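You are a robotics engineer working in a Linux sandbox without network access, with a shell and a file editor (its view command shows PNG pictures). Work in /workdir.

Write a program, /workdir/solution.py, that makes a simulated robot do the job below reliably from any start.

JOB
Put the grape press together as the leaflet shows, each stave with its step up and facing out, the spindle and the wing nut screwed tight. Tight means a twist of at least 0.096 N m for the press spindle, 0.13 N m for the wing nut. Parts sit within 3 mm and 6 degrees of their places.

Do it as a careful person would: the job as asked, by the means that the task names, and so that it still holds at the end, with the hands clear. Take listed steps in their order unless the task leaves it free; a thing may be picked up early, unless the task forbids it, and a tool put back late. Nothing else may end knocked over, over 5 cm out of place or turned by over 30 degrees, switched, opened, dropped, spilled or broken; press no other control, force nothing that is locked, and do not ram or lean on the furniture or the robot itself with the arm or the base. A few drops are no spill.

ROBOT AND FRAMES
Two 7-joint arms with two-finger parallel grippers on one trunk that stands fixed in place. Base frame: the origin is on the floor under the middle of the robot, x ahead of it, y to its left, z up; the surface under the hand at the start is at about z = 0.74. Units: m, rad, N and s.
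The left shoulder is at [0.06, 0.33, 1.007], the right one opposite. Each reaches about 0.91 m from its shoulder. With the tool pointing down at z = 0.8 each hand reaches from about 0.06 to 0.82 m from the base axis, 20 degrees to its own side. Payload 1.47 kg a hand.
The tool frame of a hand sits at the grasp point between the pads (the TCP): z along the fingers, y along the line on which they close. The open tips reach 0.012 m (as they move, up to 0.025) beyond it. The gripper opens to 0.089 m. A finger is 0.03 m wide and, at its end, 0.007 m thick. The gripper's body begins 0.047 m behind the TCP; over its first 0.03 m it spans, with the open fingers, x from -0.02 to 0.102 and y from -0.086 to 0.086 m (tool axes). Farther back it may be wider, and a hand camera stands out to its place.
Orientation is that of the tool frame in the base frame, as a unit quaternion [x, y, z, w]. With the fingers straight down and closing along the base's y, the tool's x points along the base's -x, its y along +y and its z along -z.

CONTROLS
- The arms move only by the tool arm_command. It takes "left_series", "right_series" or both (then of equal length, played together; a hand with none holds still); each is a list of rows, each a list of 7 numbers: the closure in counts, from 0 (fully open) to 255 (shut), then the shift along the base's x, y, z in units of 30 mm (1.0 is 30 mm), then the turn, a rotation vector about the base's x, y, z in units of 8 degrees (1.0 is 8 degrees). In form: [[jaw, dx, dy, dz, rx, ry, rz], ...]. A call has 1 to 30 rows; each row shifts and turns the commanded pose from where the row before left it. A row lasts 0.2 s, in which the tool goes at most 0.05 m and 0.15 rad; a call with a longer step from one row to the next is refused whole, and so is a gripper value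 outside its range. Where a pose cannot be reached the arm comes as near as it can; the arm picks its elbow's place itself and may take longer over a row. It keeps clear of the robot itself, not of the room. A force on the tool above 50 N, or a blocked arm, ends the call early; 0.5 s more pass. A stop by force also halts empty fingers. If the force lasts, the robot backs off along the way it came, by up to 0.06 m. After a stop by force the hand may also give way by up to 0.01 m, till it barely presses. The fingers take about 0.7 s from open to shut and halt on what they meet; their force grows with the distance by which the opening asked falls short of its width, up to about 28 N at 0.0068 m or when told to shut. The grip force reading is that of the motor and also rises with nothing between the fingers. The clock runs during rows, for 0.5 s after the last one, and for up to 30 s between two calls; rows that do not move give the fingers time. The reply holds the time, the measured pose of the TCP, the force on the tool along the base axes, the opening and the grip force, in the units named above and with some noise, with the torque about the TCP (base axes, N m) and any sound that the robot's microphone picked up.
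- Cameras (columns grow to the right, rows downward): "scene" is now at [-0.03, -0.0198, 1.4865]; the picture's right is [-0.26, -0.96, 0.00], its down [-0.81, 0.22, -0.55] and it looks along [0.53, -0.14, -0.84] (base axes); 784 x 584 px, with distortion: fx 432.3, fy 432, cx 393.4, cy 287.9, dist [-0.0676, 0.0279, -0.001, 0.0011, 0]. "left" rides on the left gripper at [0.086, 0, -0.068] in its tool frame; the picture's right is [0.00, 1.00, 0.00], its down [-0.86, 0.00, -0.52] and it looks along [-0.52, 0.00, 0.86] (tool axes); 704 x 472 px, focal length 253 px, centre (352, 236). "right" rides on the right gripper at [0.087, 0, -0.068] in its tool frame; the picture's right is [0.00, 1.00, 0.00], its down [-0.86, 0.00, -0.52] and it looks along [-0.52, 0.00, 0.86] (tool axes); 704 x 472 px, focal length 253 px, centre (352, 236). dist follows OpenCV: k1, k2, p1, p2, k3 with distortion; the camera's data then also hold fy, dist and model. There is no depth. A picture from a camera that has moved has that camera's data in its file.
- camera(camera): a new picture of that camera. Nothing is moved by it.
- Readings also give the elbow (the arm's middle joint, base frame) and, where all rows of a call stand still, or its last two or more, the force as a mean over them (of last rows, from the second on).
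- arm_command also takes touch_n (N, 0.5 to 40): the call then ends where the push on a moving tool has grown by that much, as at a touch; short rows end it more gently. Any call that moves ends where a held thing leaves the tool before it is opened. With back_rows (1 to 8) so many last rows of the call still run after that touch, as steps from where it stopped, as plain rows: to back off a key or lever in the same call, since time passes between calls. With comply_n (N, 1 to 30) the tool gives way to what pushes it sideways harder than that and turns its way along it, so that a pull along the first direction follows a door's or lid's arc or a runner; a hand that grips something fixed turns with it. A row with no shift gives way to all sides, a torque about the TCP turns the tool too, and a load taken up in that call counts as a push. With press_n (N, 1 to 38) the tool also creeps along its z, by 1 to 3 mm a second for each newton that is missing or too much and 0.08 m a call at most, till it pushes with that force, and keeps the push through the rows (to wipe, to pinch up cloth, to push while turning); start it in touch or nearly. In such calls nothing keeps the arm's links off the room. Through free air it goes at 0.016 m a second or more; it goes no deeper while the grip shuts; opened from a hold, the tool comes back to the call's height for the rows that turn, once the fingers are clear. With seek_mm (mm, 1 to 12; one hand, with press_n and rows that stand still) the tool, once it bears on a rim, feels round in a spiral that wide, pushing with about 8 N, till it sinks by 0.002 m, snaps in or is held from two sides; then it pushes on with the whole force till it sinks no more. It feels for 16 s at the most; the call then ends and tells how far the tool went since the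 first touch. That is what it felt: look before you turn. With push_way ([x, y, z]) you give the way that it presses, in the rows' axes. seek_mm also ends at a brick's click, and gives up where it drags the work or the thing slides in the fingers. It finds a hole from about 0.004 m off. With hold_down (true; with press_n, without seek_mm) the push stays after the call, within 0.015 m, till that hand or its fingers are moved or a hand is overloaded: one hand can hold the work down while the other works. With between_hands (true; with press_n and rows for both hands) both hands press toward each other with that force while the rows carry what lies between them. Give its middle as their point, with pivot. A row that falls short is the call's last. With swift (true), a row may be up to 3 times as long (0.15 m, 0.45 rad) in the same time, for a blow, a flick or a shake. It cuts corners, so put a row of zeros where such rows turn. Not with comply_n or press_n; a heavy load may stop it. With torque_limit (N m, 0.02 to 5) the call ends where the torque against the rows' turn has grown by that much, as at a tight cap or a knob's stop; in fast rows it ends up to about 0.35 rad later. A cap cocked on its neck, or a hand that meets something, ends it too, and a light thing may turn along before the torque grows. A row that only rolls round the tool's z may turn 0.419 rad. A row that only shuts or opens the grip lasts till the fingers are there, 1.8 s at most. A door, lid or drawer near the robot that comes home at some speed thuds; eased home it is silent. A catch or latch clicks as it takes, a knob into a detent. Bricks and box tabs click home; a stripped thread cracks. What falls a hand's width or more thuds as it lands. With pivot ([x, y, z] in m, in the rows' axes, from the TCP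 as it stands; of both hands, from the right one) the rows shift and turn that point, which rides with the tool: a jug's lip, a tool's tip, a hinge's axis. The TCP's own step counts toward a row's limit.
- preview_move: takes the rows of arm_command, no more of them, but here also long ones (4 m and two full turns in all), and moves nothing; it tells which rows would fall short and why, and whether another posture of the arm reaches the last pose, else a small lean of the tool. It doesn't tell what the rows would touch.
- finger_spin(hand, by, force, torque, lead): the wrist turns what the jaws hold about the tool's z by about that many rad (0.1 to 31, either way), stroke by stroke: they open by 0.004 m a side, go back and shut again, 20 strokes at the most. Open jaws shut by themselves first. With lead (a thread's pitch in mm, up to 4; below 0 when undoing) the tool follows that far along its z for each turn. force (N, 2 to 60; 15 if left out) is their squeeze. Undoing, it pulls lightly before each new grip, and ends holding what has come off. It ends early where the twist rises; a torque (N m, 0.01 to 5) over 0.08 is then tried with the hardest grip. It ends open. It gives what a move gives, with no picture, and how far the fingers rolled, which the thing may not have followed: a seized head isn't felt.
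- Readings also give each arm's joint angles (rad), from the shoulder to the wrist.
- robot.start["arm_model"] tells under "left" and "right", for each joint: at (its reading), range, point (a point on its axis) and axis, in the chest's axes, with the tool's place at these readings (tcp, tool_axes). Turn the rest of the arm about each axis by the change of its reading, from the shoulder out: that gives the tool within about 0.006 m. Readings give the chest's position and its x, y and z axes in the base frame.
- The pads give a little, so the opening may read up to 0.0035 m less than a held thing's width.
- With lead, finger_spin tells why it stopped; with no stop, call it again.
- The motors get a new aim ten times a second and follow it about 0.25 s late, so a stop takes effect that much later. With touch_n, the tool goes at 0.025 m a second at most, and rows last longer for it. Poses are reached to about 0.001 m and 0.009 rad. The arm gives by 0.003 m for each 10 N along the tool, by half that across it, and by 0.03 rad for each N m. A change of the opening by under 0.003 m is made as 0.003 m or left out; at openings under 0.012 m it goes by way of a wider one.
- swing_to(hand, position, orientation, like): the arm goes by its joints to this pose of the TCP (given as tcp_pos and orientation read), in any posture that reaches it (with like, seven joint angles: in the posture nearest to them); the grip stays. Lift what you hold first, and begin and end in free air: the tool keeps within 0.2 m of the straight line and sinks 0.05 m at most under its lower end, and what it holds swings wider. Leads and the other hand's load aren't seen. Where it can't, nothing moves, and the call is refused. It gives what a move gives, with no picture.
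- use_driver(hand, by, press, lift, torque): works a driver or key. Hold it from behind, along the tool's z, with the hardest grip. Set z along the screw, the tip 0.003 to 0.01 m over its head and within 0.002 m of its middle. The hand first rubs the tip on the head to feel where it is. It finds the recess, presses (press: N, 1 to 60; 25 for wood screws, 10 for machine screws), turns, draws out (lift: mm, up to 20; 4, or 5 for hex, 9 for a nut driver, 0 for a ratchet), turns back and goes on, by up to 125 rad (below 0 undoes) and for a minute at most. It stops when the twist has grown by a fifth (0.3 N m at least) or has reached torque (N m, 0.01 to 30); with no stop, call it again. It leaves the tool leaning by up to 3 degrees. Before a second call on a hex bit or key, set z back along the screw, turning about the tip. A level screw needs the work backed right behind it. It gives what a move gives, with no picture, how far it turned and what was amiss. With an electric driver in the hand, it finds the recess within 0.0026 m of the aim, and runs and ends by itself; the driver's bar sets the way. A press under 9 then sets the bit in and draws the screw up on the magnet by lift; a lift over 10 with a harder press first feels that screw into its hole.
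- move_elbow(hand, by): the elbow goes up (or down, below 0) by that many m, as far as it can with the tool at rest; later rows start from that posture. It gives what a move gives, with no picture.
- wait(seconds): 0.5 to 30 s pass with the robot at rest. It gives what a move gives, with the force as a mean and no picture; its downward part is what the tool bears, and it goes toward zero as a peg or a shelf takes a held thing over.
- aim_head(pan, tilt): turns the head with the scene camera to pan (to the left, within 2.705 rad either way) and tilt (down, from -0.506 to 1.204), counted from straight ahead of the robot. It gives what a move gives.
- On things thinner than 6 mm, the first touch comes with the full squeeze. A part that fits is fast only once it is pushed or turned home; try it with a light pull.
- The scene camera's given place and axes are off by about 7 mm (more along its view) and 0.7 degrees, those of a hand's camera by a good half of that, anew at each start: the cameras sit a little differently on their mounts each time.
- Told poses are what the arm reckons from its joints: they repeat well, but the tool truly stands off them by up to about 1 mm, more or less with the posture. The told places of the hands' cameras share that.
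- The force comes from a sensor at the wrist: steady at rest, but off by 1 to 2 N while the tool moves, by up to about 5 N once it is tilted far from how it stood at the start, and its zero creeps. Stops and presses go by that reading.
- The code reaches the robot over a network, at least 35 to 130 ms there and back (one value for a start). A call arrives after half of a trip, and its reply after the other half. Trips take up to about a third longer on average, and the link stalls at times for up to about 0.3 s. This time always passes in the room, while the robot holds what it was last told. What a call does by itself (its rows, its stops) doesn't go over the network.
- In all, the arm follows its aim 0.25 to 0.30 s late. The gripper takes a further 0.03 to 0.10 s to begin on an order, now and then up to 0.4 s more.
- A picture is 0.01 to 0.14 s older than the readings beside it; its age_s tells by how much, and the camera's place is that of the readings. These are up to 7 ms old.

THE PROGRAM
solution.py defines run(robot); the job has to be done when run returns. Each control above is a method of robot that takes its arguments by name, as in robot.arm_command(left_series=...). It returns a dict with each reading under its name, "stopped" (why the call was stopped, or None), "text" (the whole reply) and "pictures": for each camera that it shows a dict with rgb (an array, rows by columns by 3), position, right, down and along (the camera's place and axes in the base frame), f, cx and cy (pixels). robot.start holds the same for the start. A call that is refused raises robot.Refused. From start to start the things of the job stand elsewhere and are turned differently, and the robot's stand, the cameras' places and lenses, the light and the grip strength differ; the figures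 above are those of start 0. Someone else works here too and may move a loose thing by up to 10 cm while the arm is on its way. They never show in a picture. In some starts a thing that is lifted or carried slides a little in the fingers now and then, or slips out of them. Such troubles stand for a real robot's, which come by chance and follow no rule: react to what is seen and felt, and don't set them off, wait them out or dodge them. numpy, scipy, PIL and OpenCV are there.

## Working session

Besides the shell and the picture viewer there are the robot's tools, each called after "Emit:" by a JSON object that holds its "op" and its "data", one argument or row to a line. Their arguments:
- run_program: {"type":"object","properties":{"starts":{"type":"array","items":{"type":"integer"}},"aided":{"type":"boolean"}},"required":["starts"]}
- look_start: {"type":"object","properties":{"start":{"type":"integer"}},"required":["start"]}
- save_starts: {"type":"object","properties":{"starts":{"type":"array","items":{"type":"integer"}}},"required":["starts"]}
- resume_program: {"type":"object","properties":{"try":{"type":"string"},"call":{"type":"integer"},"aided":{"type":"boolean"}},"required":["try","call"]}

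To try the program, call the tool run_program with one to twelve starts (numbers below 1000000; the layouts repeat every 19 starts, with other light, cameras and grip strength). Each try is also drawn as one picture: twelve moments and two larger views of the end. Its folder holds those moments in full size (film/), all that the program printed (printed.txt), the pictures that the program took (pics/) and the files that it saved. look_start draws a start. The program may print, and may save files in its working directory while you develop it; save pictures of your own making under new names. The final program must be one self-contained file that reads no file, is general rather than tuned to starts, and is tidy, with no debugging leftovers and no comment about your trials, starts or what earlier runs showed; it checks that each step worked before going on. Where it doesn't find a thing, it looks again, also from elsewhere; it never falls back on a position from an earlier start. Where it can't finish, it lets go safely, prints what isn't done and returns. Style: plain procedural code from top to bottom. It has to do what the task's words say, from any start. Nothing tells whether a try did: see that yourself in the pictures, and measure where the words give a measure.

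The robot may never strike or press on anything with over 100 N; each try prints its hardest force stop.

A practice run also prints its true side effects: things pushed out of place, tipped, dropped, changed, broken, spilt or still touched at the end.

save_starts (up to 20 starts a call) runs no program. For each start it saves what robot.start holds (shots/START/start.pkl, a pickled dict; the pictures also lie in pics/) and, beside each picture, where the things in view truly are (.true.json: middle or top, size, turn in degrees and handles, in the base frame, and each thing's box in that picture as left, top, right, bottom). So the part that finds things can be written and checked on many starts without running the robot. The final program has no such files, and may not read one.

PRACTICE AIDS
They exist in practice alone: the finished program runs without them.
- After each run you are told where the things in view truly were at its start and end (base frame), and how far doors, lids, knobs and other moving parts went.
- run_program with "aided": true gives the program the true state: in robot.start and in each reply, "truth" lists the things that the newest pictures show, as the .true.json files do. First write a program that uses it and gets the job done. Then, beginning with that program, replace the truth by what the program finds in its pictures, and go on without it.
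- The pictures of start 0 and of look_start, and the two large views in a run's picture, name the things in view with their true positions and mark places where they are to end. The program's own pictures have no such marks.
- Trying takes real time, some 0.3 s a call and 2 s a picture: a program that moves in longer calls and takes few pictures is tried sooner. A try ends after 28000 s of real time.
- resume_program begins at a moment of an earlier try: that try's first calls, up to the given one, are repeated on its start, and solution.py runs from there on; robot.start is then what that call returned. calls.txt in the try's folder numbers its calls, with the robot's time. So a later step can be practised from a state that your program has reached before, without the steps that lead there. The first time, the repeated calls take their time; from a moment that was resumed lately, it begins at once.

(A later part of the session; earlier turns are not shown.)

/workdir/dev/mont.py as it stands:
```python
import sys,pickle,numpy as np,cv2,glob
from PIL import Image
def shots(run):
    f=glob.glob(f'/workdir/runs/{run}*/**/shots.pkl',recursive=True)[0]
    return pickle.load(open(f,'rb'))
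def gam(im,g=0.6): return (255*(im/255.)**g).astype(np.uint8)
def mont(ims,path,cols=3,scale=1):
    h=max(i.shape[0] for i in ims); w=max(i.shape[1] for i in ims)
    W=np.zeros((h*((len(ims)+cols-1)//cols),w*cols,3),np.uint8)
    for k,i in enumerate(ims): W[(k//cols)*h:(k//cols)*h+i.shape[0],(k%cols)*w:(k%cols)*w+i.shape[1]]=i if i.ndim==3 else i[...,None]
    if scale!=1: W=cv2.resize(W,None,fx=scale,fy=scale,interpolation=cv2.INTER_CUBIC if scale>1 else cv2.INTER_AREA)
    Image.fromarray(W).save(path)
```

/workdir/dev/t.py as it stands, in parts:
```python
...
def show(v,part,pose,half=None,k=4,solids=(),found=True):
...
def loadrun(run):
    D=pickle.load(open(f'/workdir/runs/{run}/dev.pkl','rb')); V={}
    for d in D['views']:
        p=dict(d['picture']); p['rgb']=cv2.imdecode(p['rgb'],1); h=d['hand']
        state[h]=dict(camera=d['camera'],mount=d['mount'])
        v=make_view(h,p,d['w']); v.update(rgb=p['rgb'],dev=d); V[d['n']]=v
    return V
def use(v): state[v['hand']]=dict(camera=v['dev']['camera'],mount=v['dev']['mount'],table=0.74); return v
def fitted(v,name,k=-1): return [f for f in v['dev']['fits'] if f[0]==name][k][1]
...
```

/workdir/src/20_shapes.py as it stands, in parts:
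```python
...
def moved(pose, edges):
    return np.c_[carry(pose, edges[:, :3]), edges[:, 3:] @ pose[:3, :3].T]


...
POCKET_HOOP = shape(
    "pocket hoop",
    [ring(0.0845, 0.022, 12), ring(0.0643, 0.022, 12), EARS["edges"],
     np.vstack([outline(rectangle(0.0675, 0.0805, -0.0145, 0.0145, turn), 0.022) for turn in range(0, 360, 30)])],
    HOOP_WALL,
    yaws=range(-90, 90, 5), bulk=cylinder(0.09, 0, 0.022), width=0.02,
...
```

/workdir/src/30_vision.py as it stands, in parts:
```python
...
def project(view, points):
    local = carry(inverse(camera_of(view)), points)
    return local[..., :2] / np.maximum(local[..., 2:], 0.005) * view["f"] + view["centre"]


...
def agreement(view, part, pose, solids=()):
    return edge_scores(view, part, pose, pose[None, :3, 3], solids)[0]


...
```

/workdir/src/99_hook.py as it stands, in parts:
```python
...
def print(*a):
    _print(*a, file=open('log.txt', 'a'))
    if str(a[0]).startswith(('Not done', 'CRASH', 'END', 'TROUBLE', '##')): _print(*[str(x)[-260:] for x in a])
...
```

```bash
cd /workdir && cat runs/045_start183/log.txt | cut -c1-200 | head -120; ls runs/045_start183 runs/045_start183/film; cat dev/t.py dev/t34.py
```

```text
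STEP 00 the search for the parts  call 0 cpu 0
 c1 4 l travel/swing [299.5 359.6 1099.9|0.1 t0.4] F[0.2, 0.1, 0.1] T[-0.01, 0.03, 0.0] w88.8 
 c2 8 r travel/swing [420.3 -99.8 1060.3|-0.2 t24.8] F[-0.6, 0.4, 0.4] T[-0.05, -0.05, -0.02] w88.8 
   FIT v4 get_ready/find_base press base [555.1 -30.3 733.6|-1.0 t0.2] q0.92 moved [-0.9 0.7 1.6|-1.0 t0.2]
 c5 12 r travel/swing [555.5 -29.8 945.8|31.2 t0.0] F[-0.1, 0.2, 0.5] T[0.0, 0.0, 0.01] w88.8 
   FIT v7 get_ready/calibrate press base [551.3 -32.2 734.1|-1.3 t0.7] q0.87 moved [0.1 0.1 0.1|-1.3 t0.7]
 c8 16 r travel/swing [512.4 2.0 936.2|151.2 t0.2] F[0.2, -0.1, -0.1] T[0.02, 0.03, 0.0] w88.8 
   FIT v10 get_ready/calibrate press base [558.1 -40.0 733.6|-1.4 t0.2] q0.80 moved [-0.0 0.3 -0.4|-1.4 t0.2]
 c11 19 r travel/swing [502.2 -97.4 936.3|111.3 t0.3] F[-0.1, 0.3, 0.3] T[-0.05, -0.01, -0.01] w88.8 
   FIT v13 get_ready/calibrate press base [553.3 -39.7 733.9|-1.0 t0.5] q0.87 moved [-0.8 0.7 -0.1|-1.0 t0.5]
 c14 22 r travel/swing [554.7 -30.4 935.8|121.3 t21.8] F[0.0, 0.2, 0.3] T[-0.05, 0.02, -0.01] w88.8 
   FIT v16 get_ready/calibrate press base [557.9 -39.5 733.0|-1.6 t0.3] q0.91 moved [-0.3 -0.1 -1.0|-1.6 t0.3]
 c17 26 r travel/swing [486.9 -71.4 940.2|31.0 t29.9] F[-0.1, 0.5, 0.6] T[-0.08, 0.02, -0.04] w88.8 
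 c18 27 r calibrate/travel [486.7 -71.6 925.7|31.2 t29.8] F[-0.4, 0.3, 0.8] T[-0.08, 0.0, -0.03] w88.8 
   FIT v19 get_ready/calibrate press base [554.5 -31.2 733.1|-1.0 t0.2] q0.94 moved [0.3 0.2 -0.9|-1.0 t0.2]
 c20 29 r calibrate/travel [486.8 -71.5 940.6|31.2 t29.9] F[0.0, 0.7, 0.5] T[-0.12, 0.04, -0.06] w88.8 
 c21 31 r travel/swing [470.8 -46.0 935.6|-48.7 t0.1] F[0.1, -0.1, 0.0] T[0.02, 0.02, -0.01] w88.8 
   FIT v23 get_ready/calibrate press base [557.6 -28.2 734.2|-1.1 t0.3] q0.87 moved [0.5 -0.8 0.2|-1.1 t0.3]
 c24 34 r travel/swing [499.0 5.0 940.1|-58.9 t24.9] F[-0.7, 0.0, 0.0] T[-0.02, -0.09, 0.03] w88.8 
 c25 35 r calibrate/travel [497.9 5.8 926.1|-58.9 t24.9] F[-0.8, -0.2, 0.1] T[0.03, -0.1, 0.05] w88.8 
   FIT v26 get_ready/calibrate press base [559.7 -31.3 732.7|-1.1 t0.3] q0.97 moved [0.5 0.1 -1.3|-1.1 t0.3]
 c27 37 r calibrate/travel [498.5 5.4 940.2|-58.9 t24.9] F[-0.6, 0.0, -0.2] T[-0.02, -0.09, 0.03] w88.8 
 c28 38 r travel/swing [563.2 -83.3 936.3|-88.8 t0.1] F[-0.2, 0.1, 0.2] T[-0.03, -0.02, -0.01] w88.8 
   FIT v30 get_ready/calibrate press base [561.2 -31.0 733.9|-0.9 t0.2] q0.82 moved [0.1 -0.7 -0.1|-0.9 t0.2]
   FIT v30 get_ready/calibrate press base [556.8 -34.7 740.3|-1.6 t0.0] q0.86 moved [-0.0 -0.0 0.1|-0.0 t0.0]
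 c31 43 r travel/swing [299.3 -460.3 1099.8|-0.0 t0.3] F[0.1, -0.1, 0.1] T[0.01, 0.01, -0.01] w88.8 
 c32 46 l travel/swing [557.0 -33.7 947.3|-36.3 t0.4] F[-0.1, 0.0, 0.0] T[-0.01, -0.01, 0.0] w88.8 
   FIT v34 get_ready/calibrate press base [558.5 -36.4 735.8|-1.2 t0.4] q0.90 moved [-0.3 -0.7 1.5|0.4 t0.4]
 c35 52 l travel/swing [570.1 17.1 935.9|83.5 t0.2] F[0.2, -0.2, -0.3] T[0.02, 0.02, 0.01] w88.8 
   FIT v37 get_ready/calibrate press base [557.3 -36.9 735.3|-1.5 t0.2] q0.93 moved [0.5 0.8 1.0|0.1 t0.2]
 c38 54 l travel/swing [474.3 -11.7 936.7|43.6 t0.3] F[0.4, -0.8, 0.4] T[0.11, 0.05, 0.0] w88.8 
   FIT v40 get_ready/calibrate press base [556.9 -36.6 735.6|-1.5 t0.6] q0.88 moved [0.1 0.1 1.3|0.2 t0.6]
 c41 57 l travel/swing [557.4 -34.4 936.5|53.6 t22.1] F[-0.7, 0.4, 0.6] T[-0.04, -0.06, -0.03] w88.8 
   FIT v43 get_ready/calibrate press base [558.7 -38.3 735.4|-1.6 t0.5] q0.85 moved [-0.2 0.4 1.1|0.1 t0.5]
 c44 61 l travel/swing [492.7 12.4 940.4|-36.2 t30.1] F[-0.8, -0.4, 1.2] T[0.09, -0.03, 0.0] w88.8 
 c45 62 l calibrate/travel [492.2 12.6 925.9|-36.1 t30.1] F[-0.7, 0.4, 1.3] T[0.01, -0.01, -0.04] w88.8 
   FIT v46 get_ready/calibrate press base [560.4 -37.7 736.7|-1.4 t0.3] q0.95 moved [-0.4 -0.1 -0.6|0.2 t0.3]
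 c47 64 l calibrate/travel [492.4 12.3 940.1|-36.1 t30.1] F[-0.9, 0.1, 0.7] T[0.01, -0.07, -0.02] w88.8 
 c48 66 l travel/swing [510.5 36.8 936.2|-116.2 t0.3] F[0.0, -0.6, -0.4] T[0.09, -0.01, 0.01] w88.8 
   FIT v50 get_ready/calibrate press base [558.9 -37.1 735.7|-1.4 t0.1] q0.94 moved [-0.9 -0.5 1.4|0.2 t0.1]
 c51 69 l travel/swing [567.5 31.0 939.7|-126.4 t25.0] F[0.0, -0.6, -1.5] T[0.0, 0.06, -0.02] w88.8 
 c52 70 l calibrate/travel [568.3 31.4 926.5|-126.2 t25.0] F[0.7, -0.3, -1.4] T[-0.03, 0.14, -0.03] w88.8 
   FIT v53 get_ready/calibrate press base [557.6 -39.2 736.3|-1.4 t0.2] q0.93 moved [-0.3 0.5 -1.0|0.2 t0.2]
 c54 72 l calibrate/travel [568.0 31.5 939.5|-126.2 t25.0] F[0.3, -0.8, -1.4] T[0.03, 0.09, -0.04] w88.8 
 c55 73 l travel/swing [511.4 -62.6 936.0|-156.3 t0.2] F[0.6, 0.2, -0.6] T[-0.03, 0.08, 0.01] w88.8 
   FIT v57 get_ready/calibrate press base [558.3 -38.1 735.7|-1.3 t0.1] q0.98 moved [-0.5 -0.4 1.4|0.3 t0.1]
   FIT v57 get_ready/calibrate press base [557.9 -37.0 741.0|-1.4 t0.0] q0.90 moved [-0.0 0.1 -0.2|0.0 t0.0]
 c58 78 l travel/swing [417.5 322.9 1050.6|0.2 t25.0] F[-1.0, 0.6, 0.6] T[-0.09, -0.1, -0.07] w88.8 
   FIT v60 candidates/refit stave rack [643.0 259.8 740.5|173.9 t0.0] q0.95 moved [-0.2 0.3 -0.4|-0.1 t0.0]
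   FIT v60 candidates/refit stave rack [637.7 210.1 740.6|173.9 t0.0] q0.84 moved [0.2 0.1 -0.4|-0.1 t0.0]
   FIT v60 candidates/refit stave rack [632.4 160.5 740.6|173.9 t0.0] q0.73 moved [-0.5 -0.4 -0.3|-0.1 t0.0]
   FIT v60 candidates/refit top hoop [460.0 209.0 740.9|-1.6 t0.0] q0.91 moved [0.1 -0.1 -0.0|-1.6 t0.0]
   FIT v60 candidates/refit top hoop [448.9 217.1 740.9|-3.4 t0.0] q0.55 moved [2.0 -0.0 -0.1|-3.4 t0.0]
   FIT v60 candidates/refit top hoop [465.1 221.5 741.0|0.0 t0.0] q0.52 moved [-0.8 -1.7 0.0|0.0 t0.0]
   FIT v60 candidates/refit block [454.6 464.0 741.0|0.0 t0.0] q0.93 moved [-0.3 -0.1 0.0|0.0 t0.0]
   FIT v60 candidates/refit block [366.9 382.8 741.0|0.0 t0.0] q0.89 moved [0.0 -0.4 0.0|0.0 t0.0]
   FIT v60 candidates/refit block [167.9 657.2 741.0|0.0 t0.0] q0.00 moved [0.0 0.0 0.0|0.0 t0.0]
   FIT v60 candidates/refit block [366.9 382.8 741.0|0.0 t0.0] q0.89 moved [0.0 -0.4 0.0|0.0 t0.0]
   FIT v60 candidates/refit block [167.9 657.2 741.0|0.0 t0.0] q0.00 moved [0.0 0.0 0.0|0.0 t0.0]
   FIT v60 candidates/refit block [366.3 -85.2 741.0|0.0 t0.0] q0.71 moved [-0.5 0.6 -0.0|0.0 t0.0]
 c61 110 l travel/swing [299.8 359.8 1100.6|-0.0 t0.3] F[0.3, -0.1, -0.1] T[0.02, 0.05, 0.0] w88.8 
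 c62 112 r travel/swing [418.0 -397.3 1051.4|-0.1 t24.7] F[-0.6, -0.1, 0.8] T[0.0, -0.03, -0.01] w88.8 
   FIT v64 candidates/refit pocket hoop [583.2 -294.4 739.8|1.7 t0.0] q0.67 moved [-0.3 -0.1 -0.5|-0.3 t0.0]
   FIT v64 candidates/refit pocket hoop [397.7 -279.6 740.0|-74.3 t0.0] q0.37 moved [-0.9 -0.5 -0.3|-0.3 t0.0]
   FIT v64 candidates/refit pocket hoop [571.3 -311.5 740.1|-65.7 t0.0] q0.44 moved [-0.4 1.1 -0.2|0.3 t0.0]
   FIT v64 candidates/refit pressing plate [397.4 -283.0 740.6|-3.5 t0.0] q0.89 moved [-0.0 -0.8 0.3|-3.5 t0.0]
   FIT v64 candidates/refit pressing plate [446.9 -511.5 740.4|-0.4 t0.0] q0.61 moved [0.4 -0.2 0.1|-0.4 t0.0]
   FIT v64 candidates/refit pressing plate [718.1 -457.5 740.3|-0.0 t0.0] q0.40 moved [0.6 0.8 0.1|-0.0 t0.0]
   FIT v64 candidates/refit drain disc [446.5 -517.8 740.7|0.4 t0.0] q0.83 moved [0.1 0.5 0.4|0.4 t0.0]
   FIT v64 candidates/refit drain disc [742.2 -469.2 740.3|0.0 t0.0] q0.51 moved [-1.3 0.1 0.0|0.0 t0.0]
   FIT v64 candidates/refit drain disc [373.1 -109.0 740.3|0.0 t0.0] q0.29 moved [-0.3 1.3 -0.0|0.0 t0.0]
   FIT v64 candidates/refit spindle's stand [627.2 -489.8 740.5|-12.0 t0.0] q0.98 moved [-0.3 0.4 0.2|0.0 t0.0]
   FIT v64 candidates/refit spindle's stand [648.1 -475.5 740.3|0.5 t0.0] q0.41 moved [0.7 -1.2 -0.0|1.5 t0.0]
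   FIT v64 candidates/refit spindle's stand [371.8 -105.2 740.3|37.2 t0.0] q0.40 moved [0.4 -0.1 -0.0|1.2 t0.0]
   FIT v64 candidates/refit wing nut [365.6 -89.7 740.3|-95.9 t0.0] q0.76 moved [-0.6 0.1 -0.0|-1.9 t0.0]
   FIT v64 candidates/refit wing nut [435.0 -5.2 740.3|63.9 t0.0] q0.56 moved [0.3 -0.4 -0.0|-0.1 t0.0]
   FIT v64 candidates/refit wing nut [378.0 -108.0 740.3|-81.3 t0.0] q0.46 moved [-2.3 -0.2 0.0|1.7 t0.0]
 c65 130 r travel/swing [370.1 -16.5 1051.2|-0.1 t23.2] F[0.0, 0.0, 0.5] T[-0.01, 0.05, 0.0] w88.8 
   FIT v67 candidates/refit pocket hoop [581.8 -292.9 739.5|1.8 t0.0] q0.69 moved [-0.1 -0.9 -0.8|-0.2 t0.0]
   FIT v67 candidates/refit pocket hoop [559.8 -290.8 740.2|-6.9 t0.0] q0.43 moved [-0.1 0.2 -0.1|0.1 t0.0]
   FIT v67 candidates/refit pocket hoop [568.2 -278.1 740.3|46.6 t0.0] q0.44 moved [0.2 -0.3 0.1|0.6 t0.0]
 c68 140 r travel/swing [538.0 -276.7 1051.4|0.0 t25.0] F[-0.3, 0.3, 0.5] T[-0.05, 0.0, -0.03] w88.8 
   FIT v70 candidates/refit pocket hoop [583.2 -293.2 740.1|2.1 t0.0] q0.66 moved [-0.5 0.5 -0.2|0.1 t0.0]
   FIT v70 candidates/refit pocket hoop [571.1 -311.7 740.2|-66.1 t0.0] q0.44 moved [-0.8 0.8 -0.1|-0.1 t0.0]
   FIT v70 candidates/refit pocket hoop [561.7 -295.0 740.3|-10.9 t0.0] q0.43 moved [1.1 -0.1 0.0|1.1 t0.0]
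 c71 150 r travel/swing [369.7 -277.4 1050.3|0.1 t17.9] F[-0.4, 0.3, 0.7] T[-0.05, -0.03, -0.02] w88.8 
   FIT v73 candidates/refit pocket hoop [583.0 -293.6 739.8|1.8 t0.0] q0.74 moved [-0.0 -0.6 -0.5|-0.2 t0.0]
   FIT v73 candidates/refit pocket hoop [552.3 -293.3 740.1|-17.1 t0.0] q0.41 moved [0.4 -0.2 -0.2|-0.1 t0.0]
   FIT v73 candidates/refit pocket hoop [565.7 -276.9 740.1|73.2 t0.0] q0.44 moved [-0.6 -0.9 -0.2|-0.8 t0.0]
 c74 159 r travel/swing [300.0 -460.2 1100.0|0.1 t0.4] F[0.3, -0.2, 0.9] T[0.02, 0.05, -0.01] w88.8 
 c75 160 l travel/swing [418.2 322.8 1051.2|-0.2 t24.7] F[-0.5, 0.8, 1.0] T[-0.12, 0.0, -0.09] w88.8 
   FIT v77 candidates/refit pocket hoop [726.8 236.6 741.0|-6.2 t0.0] q0.50 moved [-0.7 0.8 0.0|-0.2 t0.0]
   FIT v77 candidates/refit pocket hoop [721.2 175.7 741.0|-2.0 t0.0] q0.46 moved [-0.2 -0.0 0.0|-0.0 t0.0]
   FIT v77 candidates/refit pocket hoop [564.5 155.3 740.7|25.0 t0.0] q0.41 moved [-0.1 -0.5 -0.3|0.0 t0.0]
 c78 170 l travel/swing [597.3 263.9 1051.5|-0.2 t25.0] F[-0.1, 0.8, 1.0] T[-0.11, 0.03, -0.09] w88.8 
   FIT v80 candidates/refit pocket hoop [396.7 -132.2 741.0|-0.9 t0.0] q0.32 moved [0.2 -1.7 -0.0|0.1 t0.0]
TB Traceback (most recent call last):
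  File "solution.py", line 1561, in run
    _run(r)
    ~~~~^^^
  File "solution.py", line 1443, in run
    fault = attempt(step, *arguments)
  File "solution.py", line 22, in attempt
    step(*arguments)
    ~~~~^^^^^^^^^^^^
  File "solution.py", line 1544, in f
    step(*a)
    ~~~~^^^^
  File "solution.py", line 1407, in get_ready
    survey([POCKET_HOOP, PLATE, DISC, STAND, NUT], "right")
    ~~~~~~^^^^^^^^^^^^^^^^^^^^^^^^^^^^^^^^^^^^^^^^^^^^^^^^^
  File "solution.py", line 751, in survey
    for worth, pose in scan(view, thing["part"], view["tool"], 0.42, but=thing)[:1]:
                       ~~~~^^^^^^^^^^^^^^^^^^^^^^^^^^^^^^^^^^^^^^^^^^^^^^^^^^^^
  File "solution.py", line 730, in scan
    for pose, seen in candidates(view, part, centre, span, but):
                      ~~~~~~~~~~^^^^^^^^^^^^^^^^^^^^^^^^^^^^^^^
  File "solution.py", line 724, in candidates
    yield refit(view, part, pose_of(places[best], part["yaws"][which[best]]), 0.004)
          ~~~~~^^^^^^^^^^^^^^^^^^^^^^^^^^^^^^^^^^^^^^^^^^^^^^^^^^^^^^^^^^^^^^^^^^^^^
runs/045_start183:
calls.txt
dev.pkl
film
film.png
log.txt
pics
printed.txt
solution.py

runs/045_start183/film:
00_0s.png
01_16s.png
02_27s.png
03_32s.png
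04_43s.png
05_57s.png
06_67s.png
07_79s.png
08_130s.png
09_140s.png
10_159s.png
11_171s.png
import sys,glob,pickle,json,time
sys.path.insert(0,'/workdir/dev')
from mont import shots,gam,mont
exec(''.join(open(f).read() for f in sorted(glob.glob('/workdir/src/*.py')) if not f.endswith('99_hook.py')))
np.set_printoptions(suppress=True,linewidth=170,precision=2)
CAM=pose_of([0.0865,0,-0.068]); _a=np.arcsin(0.5185); CAM[:3,:3]=np.array([[0,1,0],[-np.cos(_a),0,-np.sin(_a)],[-np.sin(_a),0,np.cos(_a)]]).T
def load(run):
    s=shots(run)
    for h in ('left','right'):
        cs=[c for c in s if c['hand']==h]
        if not cs: continue
        Ts=[]
        for c in cs:
            T=pose_of(c['tcp']); T[:3,:3]=Rotation.from_quat(c['quat']).as_matrix(); Ts.append(inverse(T)@told_camera(c))
        T=np.median(Ts,0); T[:3,:3]=Rotation.from_matrix(T[:3,:3]).as_matrix()
        state[h]=dict(camera=T,mount=np.zeros(6))
    V=[]
    for c in s:
        if c['hand']=='scene': continue
        v=make_view(c['hand'],c,c['w']); v['name']=c['name']; v['rgb']=c['rgb']; V.append(v)
    return V,s[0].get('T')
def show(v,part,pose,half=None,k=4,solids=(),found=True):
    e=moved(pose,part['edges']); px=project(v,e[:,:3])
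    vis=in_picture(v,px)&~hidden(camera_of(v)[:3,3],e[:,:3],[*v['solids'],*moved_solids(pose,part['solids']),*solids])
    q=px[vis] if vis.any() else px
    c=(q.min(0)+q.max(0))/2; half=half or int((q.max(0)-q.min(0)).max()/2+10)
    x0,y0=int(c[0]-half),int(c[1]-half); 
    if k is None or k>20: k=(k or 500)/(2*half)
    M=np.array([[k,0,-k*x0],[0,k,-k*y0]],float)
    im=cv2.warpAffine(gam(v['rgb'],0.6),M,(int(2*half*k),int(2*half*k)),flags=cv2.INTER_CUBIC)
    for p in px[vis]: cv2.circle(im,(int(round((p[0]-x0)*k*8)),int(round((p[1]-y0)*k*8))),8,(0,255,0),-1,cv2.LINE_AA,3)
    return im
def residuals(items,part):
    """items: (view,pose,mount,solids). Per edge group: offset along the level normal and in z (mm)."""
    for gi,g in enumerate(part['groups']):
        A=[];b=[];nv=0;nc=0
        sub=dict(part,edges=g)
        for v,pose,mount,sol in items:
            state[v['hand']]['mount']=mount
            m=match(v,sub,pose,2,sol); nv+=m['visible']; nc+=m['close']
            if not len(m['points']): continue
            idx=[np.argmin(abs(g[:,:3]-p).sum(1)) for p in m['points']]; t=g[idx,3:]
            n=np.c_[t[:,1],-t[:,0],0*t[:,0]]; z=np.tile([0,0,1.],(len(t),1))
            if abs(t[0,2])>0.9: n=np.tile([1.,0,0],(len(t),1)); z=np.tile([0,1.,0],(len(t),1))
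            f=lambda d:((project(v,carry(pose,m['points']+d))-m['pixels'])*m['normals']).sum(1)
            e=f(0); A.append(np.c_[f(n*1e-3)-e,f(z*1e-3)-e]); b.append(-e)
        if not A: print(gi,'none'); continue
        A=np.vstack(A); b=np.concatenate(b); x=np.zeros(2)
        for _ in range(20):
            w=1/(1+((A@x-b)/0.4)**2); x=np.linalg.solve(A.T@(A*w[:,None])+np.eye(2)*1e-1,A.T@(b*w))
        print(gi,'p0',g[0,:3]*1000,'out,z',x,'n',len(b),'vis',nv,'close %.2f'%(nc/max(nv,1)),'mad %.2f'%np.median(abs(A@x-b)))
RUNS=['013_start19','013_start21']+['014_start%d'%k for k in (0,9,26,30,35,41)]
def profile(items,r,z,solids=(),reach=2.5,bins=180):
    part=shape([ring(r,z,bins)],solids); A=[];B=[]
    for v,pose,mount,sol in items:
        state[v['hand']]['mount']=mount; m=match(v,part,pose,reach,sol)
        if not len(m['points']): continue
        c=inverse(pose)@camera_of(v); d=np.c_[(m['pixels']-v['centre'])/v['f'],np.ones(len(m['pixels']))]@c[:3,:3].T
        P=c[:3,3]+d*((z-c[2,3])/d[:,2])[:,None]; A.append(np.arctan2(P[:,1],P[:,0])); B.append(np.hypot(P[:,0],P[:,1]))
    A=np.concatenate(A);B=np.concatenate(B); k=np.round(A/2/np.pi*bins).astype(int)%bins
    pr=np.array([np.median(B[k==i]) if (k==i).any() else np.nan for i in range(bins)]); pr[np.isnan(pr)]=np.nanmean(pr)
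    F=np.fft.rfft(pr-pr.mean())/bins*2; top=np.argsort(-abs(F))[:3]
    print('mean %.2f'%(pr.mean()*1e3),[(int(n),round(abs(F[n])*1e3,2),round(-np.degrees(np.angle(F[n]))/max(n,1),1)) for n in top],'min %.2f max %.2f'%(pr.min()*1e3,pr.max()*1e3))
    return pr
def tune(make,x,items,slack,rounds=4):
    """items: list of [views,pose,mount,solids]; fits geometry parameters (mm) with a free pose per item."""
    names=list(x); v0=np.array([x[n] for n in names],float)
    mk=lambda v:make(**{n:a*1e-3 for n,a in zip(names,v)})
    for it in range(rounds):
        part=mk(v0); D=[(mk(v0+np.eye(len(v0))[i]*1e-4)['edges'][:,:3]-part['edges'][:,:3])/1e-4 for i in range(len(v0))]
        from scipy.spatial import cKDTree
        tree=cKDTree(part['edges'][:,:3]); N=np.eye(len(v0))*3.; g=np.zeros(len(v0)); Q=[]
        for I in items:
            vs,p,m,sol=I; state[vs[0]['hand']]['mount']=m; p,q=fit(vs,part,p,slack,sol,reaches=(2.5,2,1.5)); I[1]=p; Q.append(q); rows=[];es=[]
            for v in vs:
                mm=match(v,part,p,2,sol)
                if not len(mm['points']): continue
                idx=tree.query(mm['points'])[1]; f=lambda P:((project(v,carry(p,P))-mm['pixels'])*mm['normals']).sum(1)
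                e=f(mm['points']); rows.append(np.c_[np.array([(f(mm['points']+d[idx]*1e-2)-e)/1e-2 for d in D]).T,np.array([(f(carry(nudge(np.eye(6)[i]*1e-5),mm['points']))-e)/1e-5*slack[i] for i in range(6)]).T]); es.append(e)
            A=np.vstack(rows); e=np.concatenate(es); w=1/(1+(e/0.5)**2); H=A.T@(A*w[:,None]); b=A.T@(e*w); n=len(v0)
            C=np.linalg.inv(H[n:,n:]+np.eye(6)*0.36); N+=H[:n,:n]-H[:n,n:]@C@H[n:,:n]; g+=b[:n]-H[:n,n:]@C@b[n:]
        v0=v0-1.5*np.linalg.solve(N,g)
    print({n:round(float(a),2) for n,a in zip(names,v0)},'q',np.array(Q))
    return mk(v0)
def loadrun(run):
    D=pickle.load(open(f'/workdir/runs/{run}/dev.pkl','rb')); V={}
    for d in D['views']:
        p=dict(d['picture']); p['rgb']=cv2.imdecode(p['rgb'],1); h=d['hand']
        state[h]=dict(camera=d['camera'],mount=d['mount'])
        v=make_view(h,p,d['w']); v.update(rgb=p['rgb'],dev=d); V[d['n']]=v
    return V
def use(v): state[v['hand']]=dict(camera=v['dev']['camera'],mount=v['dev']['mount'],table=0.74); return v
def fitted(v,name,k=-1): return [f for f in v['dev']['fits'] if f[0]==name][k][1]
def at(run,n,D={}):
    """Restores the state of the step that view n belongs to."""
    if run not in D: D[run]=pickle.load(open(f'/workdir/runs/{run}/dev.pkl','rb'))['snaps']
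    k=max(k for k in D[run] if k[0]<n); state.update(pickle.loads(D[run][k]))
    known={p['name']:p for p in globals().values() if isinstance(p,dict) and 'sparse' in p}
    state['built']=[(known[p['name']],s) for p,s in state['built']]
    for th in state['loose']: th['part']=known.get(th['part']['name'],th['part']) if 'rack' not in th['part']['name'] else th['part']
    return k
exec(open('/workdir/dev/t.py').read())
import sys
V=loadrun(sys.argv[1]); ns=[int(a) for a in sys.argv[2:]] or list(V)[-6:]
ims=[gam(V[n]['rgb'],0.7) for n in ns]
for im,n in zip(ims,ns): cv2.putText(im,str(n),(5,20),0,0.7,(255,0,0),2)
while len(ims)%2: ims.append(ims[0]*0)
cv2.imwrite('/workdir/pics/m.png',np.vstack([np.hstack(ims[i:i+2]) for i in range(0,len(ims),2)])[...,::-1])
```

```bash
cd /workdir && cat > dev/t60.py <<'E'
exec(open('/workdir/dev/t.py').read())
V=loadrun('045_start183')
ims=[]
for n in (64,70,73):
    v=use(V[n]); p=fitted(v,'pocket hoop',0)
    print(n,agreement(v,POCKET_HOOP,p))
    a=show(v,POCKET_HOOP,p,k=500); b=show(v,dict(POCKET_HOOP,edges=POCKET_HOOP['edges'][:1]),p,k=500) if 0 else None
    e=moved(p,POCKET_HOOP['edges']); px=project(v,e[:,:3]); c=(px.min(0)+px.max(0))/2; half=int((px.max(0)-px.min(0)).max()/2+10); k=500/(2*half)
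    M=np.array([[k,0,-k*int(c[0]-half)],[0,k,-k*int(c[1]-half)]]); b=cv2.warpAffine(gam(v['rgb'],0.6),M,(500,500),flags=cv2.INTER_CUBIC)
    ims.append(np.vstack([cv2.resize(a,(500,500)),b]))
cv2.imwrite('/workdir/pics/m.png',np.hstack(ims)[...,::-1])
E
python dev/t60.py; grep -n -E "STEP|TROUBLE|##|BACK|rack|FIT.*stave" runs/045_start176/log.txt | cut -c1-170 | head -120
```

```text
64 0.6789799
70 0.65950555
73 0.6236078
1:STEP 00 the search for the parts  call 0 cpu 0
49:   FIT v60 candidates/refit stave rack [554.4 90.6 740.1|177.5 t0.0] q0.82 moved [-0.2 0.3 -0.2|0.5 t0.0]
50:   FIT v60 candidates/refit stave rack [558.8 190.5 740.2|177.5 t0.0] q0.80 moved [0.4 0.5 -0.2|0.5 t0.0]
51:   FIT v60 candidates/refit stave rack [552.3 40.6 740.1|177.5 t0.0] q0.73 moved [-0.0 0.3 -0.2|-0.5 t0.0]
78:STEP 01 the drain disc  call 64 cpu 42
103:STEP 02 the pocket hoop  call 85 cpu 43
129:STEP 03 the back staves -90 call 107 cpu 45
134:   FIT v112 sight/refit stave rack [554.5 93.2 739.6|177.6 t0.0] q0.71 moved [-0.1 -0.6 -0.2|0.1 t0.0]
135:   FIT v112 stands_at/refit stave [516.7 -28.5 745.0|179.9 t0.0] q0.50 moved [0.6 0.0 -0.0|2.3 t0.0]
136:## doubt c112 stave 0.42
137:TROUBLE c112 a stave isn't to be had from its slot
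138:STEP 03 the back staves -90 call 112 cpu 45
143:   FIT v117 sight/refit stave rack [554.4 92.9 739.7|177.6 t0.0] q0.73 moved [0.2 0.2 0.0|0.0 t0.0]
144:   FIT v117 stands_at/refit stave [521.3 19.3 745.2|177.4 t0.0] q0.87 moved [-0.0 -0.0 0.1|-0.2 t0.0]
145: c118 217 r stave_from_rack/grasp [521.4 19.0 875.1|-92.3 t0.3] F[-0.1, -0.3, -0.1] T[0.05, -0.02, 0.02] w26.5 
146: c119 220 r stave_from_rack/grasp [521.7 19.1 845.1|-92.3 t0.3] F[-0.1, -0.5, 0.2] T[0.07, -0.02, 0.02] w26.5 
147: c120 222 r stave_from_rack/grasp [521.3 19.2 835.0|-92.3 t0.3] F[-0.1, -0.5, -0.3] T[0.08, -0.01, 0.02] w26.5 
153:   FIT v126 stand_stave/see_press press [460.9 -139.4 739.6|0.2 t0.0] q0.82 moved [-0.3 -0.5 -0.2|0.0 t0.0]
164: c135 253 r stave_from_rack/confirm [459.7 -214.1 942.2|-0.1 t0.2] F[-0.2, 0.0, -0.1] T[-0.02, -0.04, 0.01] w22.1 
166:   FIT v136 stands_at/refit stave [461.4 -213.7 779.9|-89.1 t0.0] q0.92 moved [0.2 -0.5 0.0|0.8 t0.0]
167:   FIT v136 stands_at/refit stave [461.6 -212.5 779.9|86.1 t0.0] q0.65 moved [0.0 -0.7 0.1|-4.0 t0.0]
168:   FIT v136 stands_at/refit stave [461.6 -212.5 779.9|86.1 t0.0] q0.65 moved [0.0 -0.7 0.1|-4.0 t0.0]
169:  BACK 0.34
170:STEP 04 the back staves -60 call 136 cpu 46
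174:   FIT v140 sight/refit stave rack [554.5 92.9 739.7|177.6 t0.0] q0.74 moved [-0.1 -1.0 -0.1|-0.1 t0.0]
175:   FIT v140 stands_at/refit stave [576.3 -30.6 745.0|178.7 t0.0] q0.38 moved [0.9 -0.7 -0.0|1.1 t0.0]
176:## doubt c140 stave 0.42
177:TROUBLE c140 a stave isn't to be had from its slot
178:STEP 04 the back staves -60 call 140 cpu 46
183:   FIT v145 sight/refit stave rack [554.7 92.9 740.0|177.6 t0.0] q0.80 moved [-0.2 -0.0 0.3|0.0 t0.0]
184:   FIT v145 stands_at/refit stave [523.7 69.2 745.5|178.3 t0.0] q0.86 moved [-0.0 -0.0 0.1|0.7 t0.0]
185: c146 267 r stave_from_rack/grasp [523.7 68.8 875.5|-92.4 t0.0] F[-0.5, -0.1, -0.3] T[0.01, -0.09, 0.02] w26.0 
186: c147 269 r stave_from_rack/grasp [524.0 68.8 845.6|-92.4 t0.0] F[-0.1, -0.3, 0.0] T[0.04, -0.02, 0.02] w26.0 
187: c148 271 r stave_from_rack/grasp [524.0 69.4 835.0|-92.4 t0.0] F[0.0, -0.2, -0.2] T[0.02, 0.0, 0.02] w26.0 
193:   FIT v154 stand_stave/see_press press [461.0 -139.6 739.5|0.1 t0.0] q0.82 moved [-0.1 0.0 -0.3|-0.0 t0.0]
204: c163 304 r stave_from_rack/confirm [497.3 -203.2 942.5|29.9 t0.3] F[-0.3, -0.1, -0.4] T[0.02, -0.05, 0.02] w22.1 
206:   FIT v164 stands_at/refit stave [498.7 -203.2 780.0|-57.6 t0.0] q0.75 moved [0.4 -0.6 0.1|2.2 t0.0]
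207:   FIT v164 stands_at/refit stave [498.2 -202.7 780.0|119.6 t0.0] q0.71 moved [-0.2 -0.1 0.1|-0.5 t0.0]
208:   FIT v164 stands_at/refit stave [498.2 -202.7 780.0|119.6 t0.0] q0.71 moved [-0.2 -0.1 0.1|-0.5 t0.0]
209:  BACK 0.35
210:STEP 05 the back staves -30 call 164 cpu 47
214:   FIT v168 sight/refit stave rack [554.5 93.3 739.5|177.6 t0.0] q0.76 moved [0.2 -0.4 -0.2|0.0 t0.0]
215:   FIT v168 stands_at/refit stave [581.3 16.9 745.0|178.2 t0.0] q0.85 moved [0.0 0.3 0.1|0.6 t0.0]
216: c169 312 r stave_from_rack/grasp [581.4 16.8 875.2|-92.2 t0.3] F[0.1, -0.1, -0.5] T[0.01, 0.0, 0.02] w26.0 
217: c170 315 r stave_from_rack/grasp [581.4 16.9 844.9|-92.2 t0.3] F[-0.1, 0.3, -0.2] T[-0.05, -0.03, 0.02] w26.0 
218: c171 316 r stave_from_rack/grasp [581.8 17.1 834.6|-92.2 t0.3] F[-0.4, 0.0, 0.0] T[0.0, -0.07, 0.02] w26.0 
224:   FIT v177 stand_stave/see_press press [461.2 -139.6 739.6|0.2 t0.0] q0.80 moved [0.1 0.1 -0.2|0.0 t0.0]
241: c192 360 r stave_from_rack/confirm [524.8 -175.9 941.2|60.0 t0.3] F[-0.4, 0.0, 0.0] T[0.0, -0.07, 0.01] w22.1 
243:   FIT v193 stands_at/refit stave [525.7 -174.8 780.0|-30.4 t0.0] q0.73 moved [0.1 0.4 0.1|-0.6 t0.0]
244:   FIT v193 stands_at/refit stave [525.0 -174.4 780.0|146.0 t0.0] q0.64 moved [0.2 0.5 0.0|-4.3 t0.0]
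245:   FIT v193 stands_at/refit stave [525.0 -174.4 780.0|146.0 t0.0] q0.64 moved [0.2 0.5 0.0|-4.3 t0.0]
246:  BACK 0.36
247:STEP 06 the back staves 0 call 193 cpu 48
251:   FIT v197 sight/refit stave rack [554.7 92.6 739.7|177.6 t0.0] q0.93 moved [-0.2 -0.3 -0.1|-0.0 t0.0]
252:   FIT v197 stands_at/refit stave [525.8 118.7 745.2|178.2 t0.0] q0.84 moved [-0.1 0.2 0.1|0.6 t0.0]
253: c198 370 r stave_from_rack/grasp [525.7 118.8 874.6|-92.3 t0.2] F[0.2, 0.7, -0.6] T[-0.11, 0.01, 0.02] w26.0 
254: c199 372 r stave_from_rack/grasp [525.7 118.8 844.7|-92.4 t0.2] F[-0.4, 0.0, 0.0] T[-0.01, -0.06, 0.02] w26.0 
255: c200 374 r stave_from_rack/grasp [525.5 119.0 835.0|-92.4 t0.2] F[-0.3, 0.3, 0.0] T[-0.05, -0.05, 0.02] w26.0 
261:   FIT v206 stand_stave/see_press press [461.4 -139.6 739.6|0.2 t0.0] q0.79 moved [-0.1 -0.1 -0.2|-0.1 t0.0]
272: c215 408 r stave_from_rack/confirm [535.3 -139.7 942.7|90.2 t0.3] F[-0.3, -0.3, -0.3] T[0.05, -0.06, 0.02] w22.1 
274:   FIT v216 stands_at/refit stave [535.0 -138.5 779.9|-1.2 t0.0] q0.79 moved [-0.3 -0.3 0.0|-1.3 t0.0]
275:   FIT v216 stands_at/refit stave [537.0 -138.2 779.9|-175.2 t0.0] q0.46 moved [0.3 0.0 0.0|4.7 t0.0]
276:   FIT v216 stands_at/refit stave [537.0 -138.2 779.9|-175.2 t0.0] q0.46 moved [0.3 0.0 0.0|4.7 t0.0]
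277:  BACK 0.26
278:STEP 07 the back staves 30 call 216 cpu 49
282:   FIT v220 sight/refit stave rack [554.4 93.2 739.5|177.6 t0.0] q0.81 moved [0.3 -0.6 -0.2|-0.0 t0.0]
283:   FIT v220 stands_at/refit stave [583.2 67.1 744.9|178.7 t0.0] q0.86 moved [0.1 -0.1 0.0|1.2 t0.0]
284: c221 418 r stave_from_rack/grasp [583.2 66.8 874.7|-92.5 t0.2] F[-0.2, -0.2, -0.3] T[0.02, -0.04, 0.02] w26.0 
285: c222 420 r stave_from_rack/grasp [583.5 66.7 845.4|-92.5 t0.2] F[-0.6, -0.3, -0.2] T[0.04, -0.09, 0.02] w26.0 
286: c223 422 r stave_from_rack/grasp [583.7 66.9 834.9|-92.5 t0.2] F[-0.1, -0.2, -0.4] T[0.01, -0.02, 0.02] w26.0 
292:   FIT v229 stand_stave/see_press press [461.5 -139.6 739.4|0.1 t0.0] q0.80 moved [-0.0 -0.1 -0.3|-0.0 t0.0]
303: c238 456 r stave_from_rack/confirm [525.3 -102.7 942.6|120.3 t0.1] F[-0.4, -0.2, -0.4] T[0.01, -0.06, 0.02] w22.1 
305:   FIT v239 stands_at/refit stave [524.6 -101.4 779.8|30.4 t0.0] q0.67 moved [0.1 -0.0 0.1|0.4 t0.0]
306:   FIT v239 stands_at/refit stave [526.0 -100.5 779.6|-145.9 t0.0] q0.58 moved [0.5 -0.1 -0.0|4.1 t0.0]
307:   FIT v239 stands_at/refit stave [526.0 -100.5 779.6|-145.9 t0.0] q0.58 moved [0.5 -0.1 -0.0|4.1 t0.0]
308:  BACK 0.30
309:STEP 08 the back staves 60 call 239 cpu 49
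314:   FIT v244 sight/refit stave rack [554.5 90.1 740.2|177.5 t0.0] q0.85 moved [-0.1 0.2 -0.2|-0.0 t0.0]
315:   FIT v244 stands_at/refit stave [527.6 166.5 745.6|175.5 t0.0] q0.78 moved [0.2 -0.2 0.1|-2.0 t0.0]
316: c245 467 l stave_from_rack/grasp [527.5 165.9 875.7|87.6 t0.2] F[-0.2, 0.0, 0.5] T[-0.03, -0.04, -0.04] w26.0 
317: c246 470 l stave_from_rack/grasp [527.8 166.0 845.6|87.6 t0.1] F[-0.1, 0.0, 0.4] T[-0.01, -0.02, -0.02] w26.0 
318: c247 472 l stave_from_rack/grasp [527.8 165.9 835.0|87.6 t0.1] F[0.0, -0.2, 0.2] T[0.02, -0.01, -0.02] w26.0 
324:   FIT v253 stand_stave/see_press press [460.7 -140.5 739.7|-0.1 t0.0] q0.79 moved [-0.5 -0.3 -0.7|-0.1 t0.0]
341: c268 514 l stave_from_rack/confirm [495.4 -74.8 941.9|-30.0 t0.1] F[-0.2, 0.0, 0.6] T[-0.01, -0.02, -0.03] w22.1 
343:   FIT v269 stands_at/refit stave [497.0 -76.8 780.3|60.6 t0.0] q0.85 moved [0.1 -0.4 0.1|0.8 t0.0]
344:   FIT v269 stands_at/refit stave [497.7 -75.8 780.1|-122.4 t0.0] q0.58 moved [0.6 -0.7 -0.1|-2.2 t0.0]
345:   FIT v269 stands_at/refit stave [497.7 -75.8 780.1|-122.4 t0.0] q0.58 moved [0.6 -0.7 -0.1|-2.2 t0.0]
346:  BACK 0.21
347:STEP 09 the back staves 90 call 269 cpu 50
351:   FIT v273 sight/refit stave rack [554.4 91.5 739.9|177.5 t0.0] q0.88 moved [0.2 -0.4 -0.4|0.0 t0.0]
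352:   FIT v273 stands_at/refit stave [529.6 217.5 745.4|177.7 t0.0] q0.85 moved [0.2 0.3 0.1|0.2 t0.0]
353: c274 522 l stave_from_rack/grasp [529.9 217.5 875.2|-92.2 t0.3] F[-0.4, 0.4, 0.5] T[-0.09, -0.08, -0.03] w26.0 
354: c275 524 l stave_from_rack/grasp [529.7 217.8 845.2|-92.2 t0.3] F[-0.2, -0.3, 0.7] T[0.02, -0.04, -0.03] w26.0 
355: c276 526 l stave_from_rack/grasp [529.4 217.7 835.2|-92.2 t0.3] F[-0.1, 0.0, 0.4] T[-0.02, -0.02, -0.01] w26.0 
361:   FIT v282 stand_stave/see_press press [461.7 -140.9 740.0|0.0 t0.0] q0.86 moved [0.0 -0.1 -0.3|0.2 t0.0]
384: c303 578 l stave_from_rack/confirm [460.5 -65.6 941.4|179.7 t0.3] F[-0.1, 0.2, 0.5] T[-0.07, -0.02, -0.03] w22.1 
386:   FIT v304 stands_at/refit stave [460.3 -66.5 780.6|91.0 t0.0] q0.85 moved [0.5 1.0 0.2|1.0 t0.0]
387:   FIT v304 stands_at/refit stave [458.8 -67.4 780.5|-92.7 t0.0] q0.78 moved [0.4 -1.4 0.1|-2.7 t0.0]
388:   FIT v304 stands_at/refit stave [458.8 -67.4 780.5|-92.7 t0.0] q0.78 moved [0.4 -1.4 0.1|-2.7 t0.0]
389:  BACK 0.34
390:STEP 10 the front staves -120 call 304 cpu 51
395:   FIT v309 sight/refit stave rack [554.4 91.4 739.6|177.6 t0.0] q0.82 moved [0.0 0.1 -0.1|0.1 t0.0]
396:   FIT v309 stands_at/refit stave [585.3 115.2 745.0|176.1 t0.0] q0.86 moved [0.1 -0.0 -0.0|-1.5 t0.0]
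397: c310 590 r stave_from_rack/grasp [585.5 114.6 874.7|87.7 t0.1] F[-0.3, -0.3, -0.5] T[0.04, -0.05, 0.02] w26.0 
398: c311 593 r stave_from_rack/grasp [585.6 114.7 845.1|87.7 t0.1] F[-0.1, -0.1, -0.8] T[0.01, -0.02, 0.02] w26.0 
399: c312 595 r stave_from_rack/grasp [585.9 114.9 834.6|87.7 t0.1] F[-0.3, -0.4, -0.4] T[0.04, -0.05, 0.02] w26.0 
405:   FIT v318 stand_stave/see_press press [461.3 -139.9 739.8|-0.1 t0.0] q0.80 moved [-0.4 -0.3 0.1|-0.2 t0.0]
416: c327 626 r stave_from_rack/confirm [424.5 -203.3 948.3|149.7 t0.0] F[-0.4, -0.4, -0.3] T[0.05, -0.06, 0.02] w22.1 
418:   FIT v328 stands_at/refit stave [423.7 -203.2 780.4|-120.6 t0.0] q0.78 moved [0.1 -0.9 0.2|-0.4 t0.0]
419:   FIT v328 stands_at/refit stave [423.6 -203.5 780.3|58.2 t0.0] q0.60 moved [0.4 1.3 0.1|-1.6 t0.0]
420:   FIT v328 stands_at/refit stave [423.6 -203.5 780.3|58.2 t0.0] q0.60 moved [0.4 1.3 0.1|-1.6 t0.0]
421:  BACK 0.32
422:STEP 11 the front staves -150 call 328 cpu 52
427:   FIT v333 sight/refit stave rack [554.3 91.2 739.6|177.4 t0.0] q0.95 moved [0.1 -0.8 -0.8|-0.1 t0.0]
428:   FIT v333 stands_at/refit stave [587.5 164.6 745.0|178.1 t0.0] q0.86 moved [0.1 0.2 0.0|0.7 t0.0]
429: c334 638 l stave_from_rack/grasp [587.5 164.8 874.7|-92.3 t0.2] F[-0.4, -0.1, 0.5] T[-0.02, -0.05, -0.02] w26.0 
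430: c335 640 l stave_from_rack/grasp [586.9 164.8 844.7|-92.3 t0.2] F[-0.2, -0.2, 0.8] T[0.01, -0.03, -0.04] w26.0 
431: c336 642 l stave_from_rack/grasp [587.2 164.8 834.6|-92.3 t0.2] F[-0.3, -0.1, 0.7] T[0.0, -0.04, -0.02] w26.0 
437:   FIT v342 stand_stave/see_press press [460.4 -140.6 739.6|-0.1 t0.0] q0.76 moved [-0.0 0.6 -0.7|-0.2 t0.0]
448: c351 674 l stave_from_rack/confirm [396.1 -177.3 942.0|-60.3 t0.1] F[-0.3, 0.2, 0.6] T[-0.06, -0.04, -0.03] w22.1 
```

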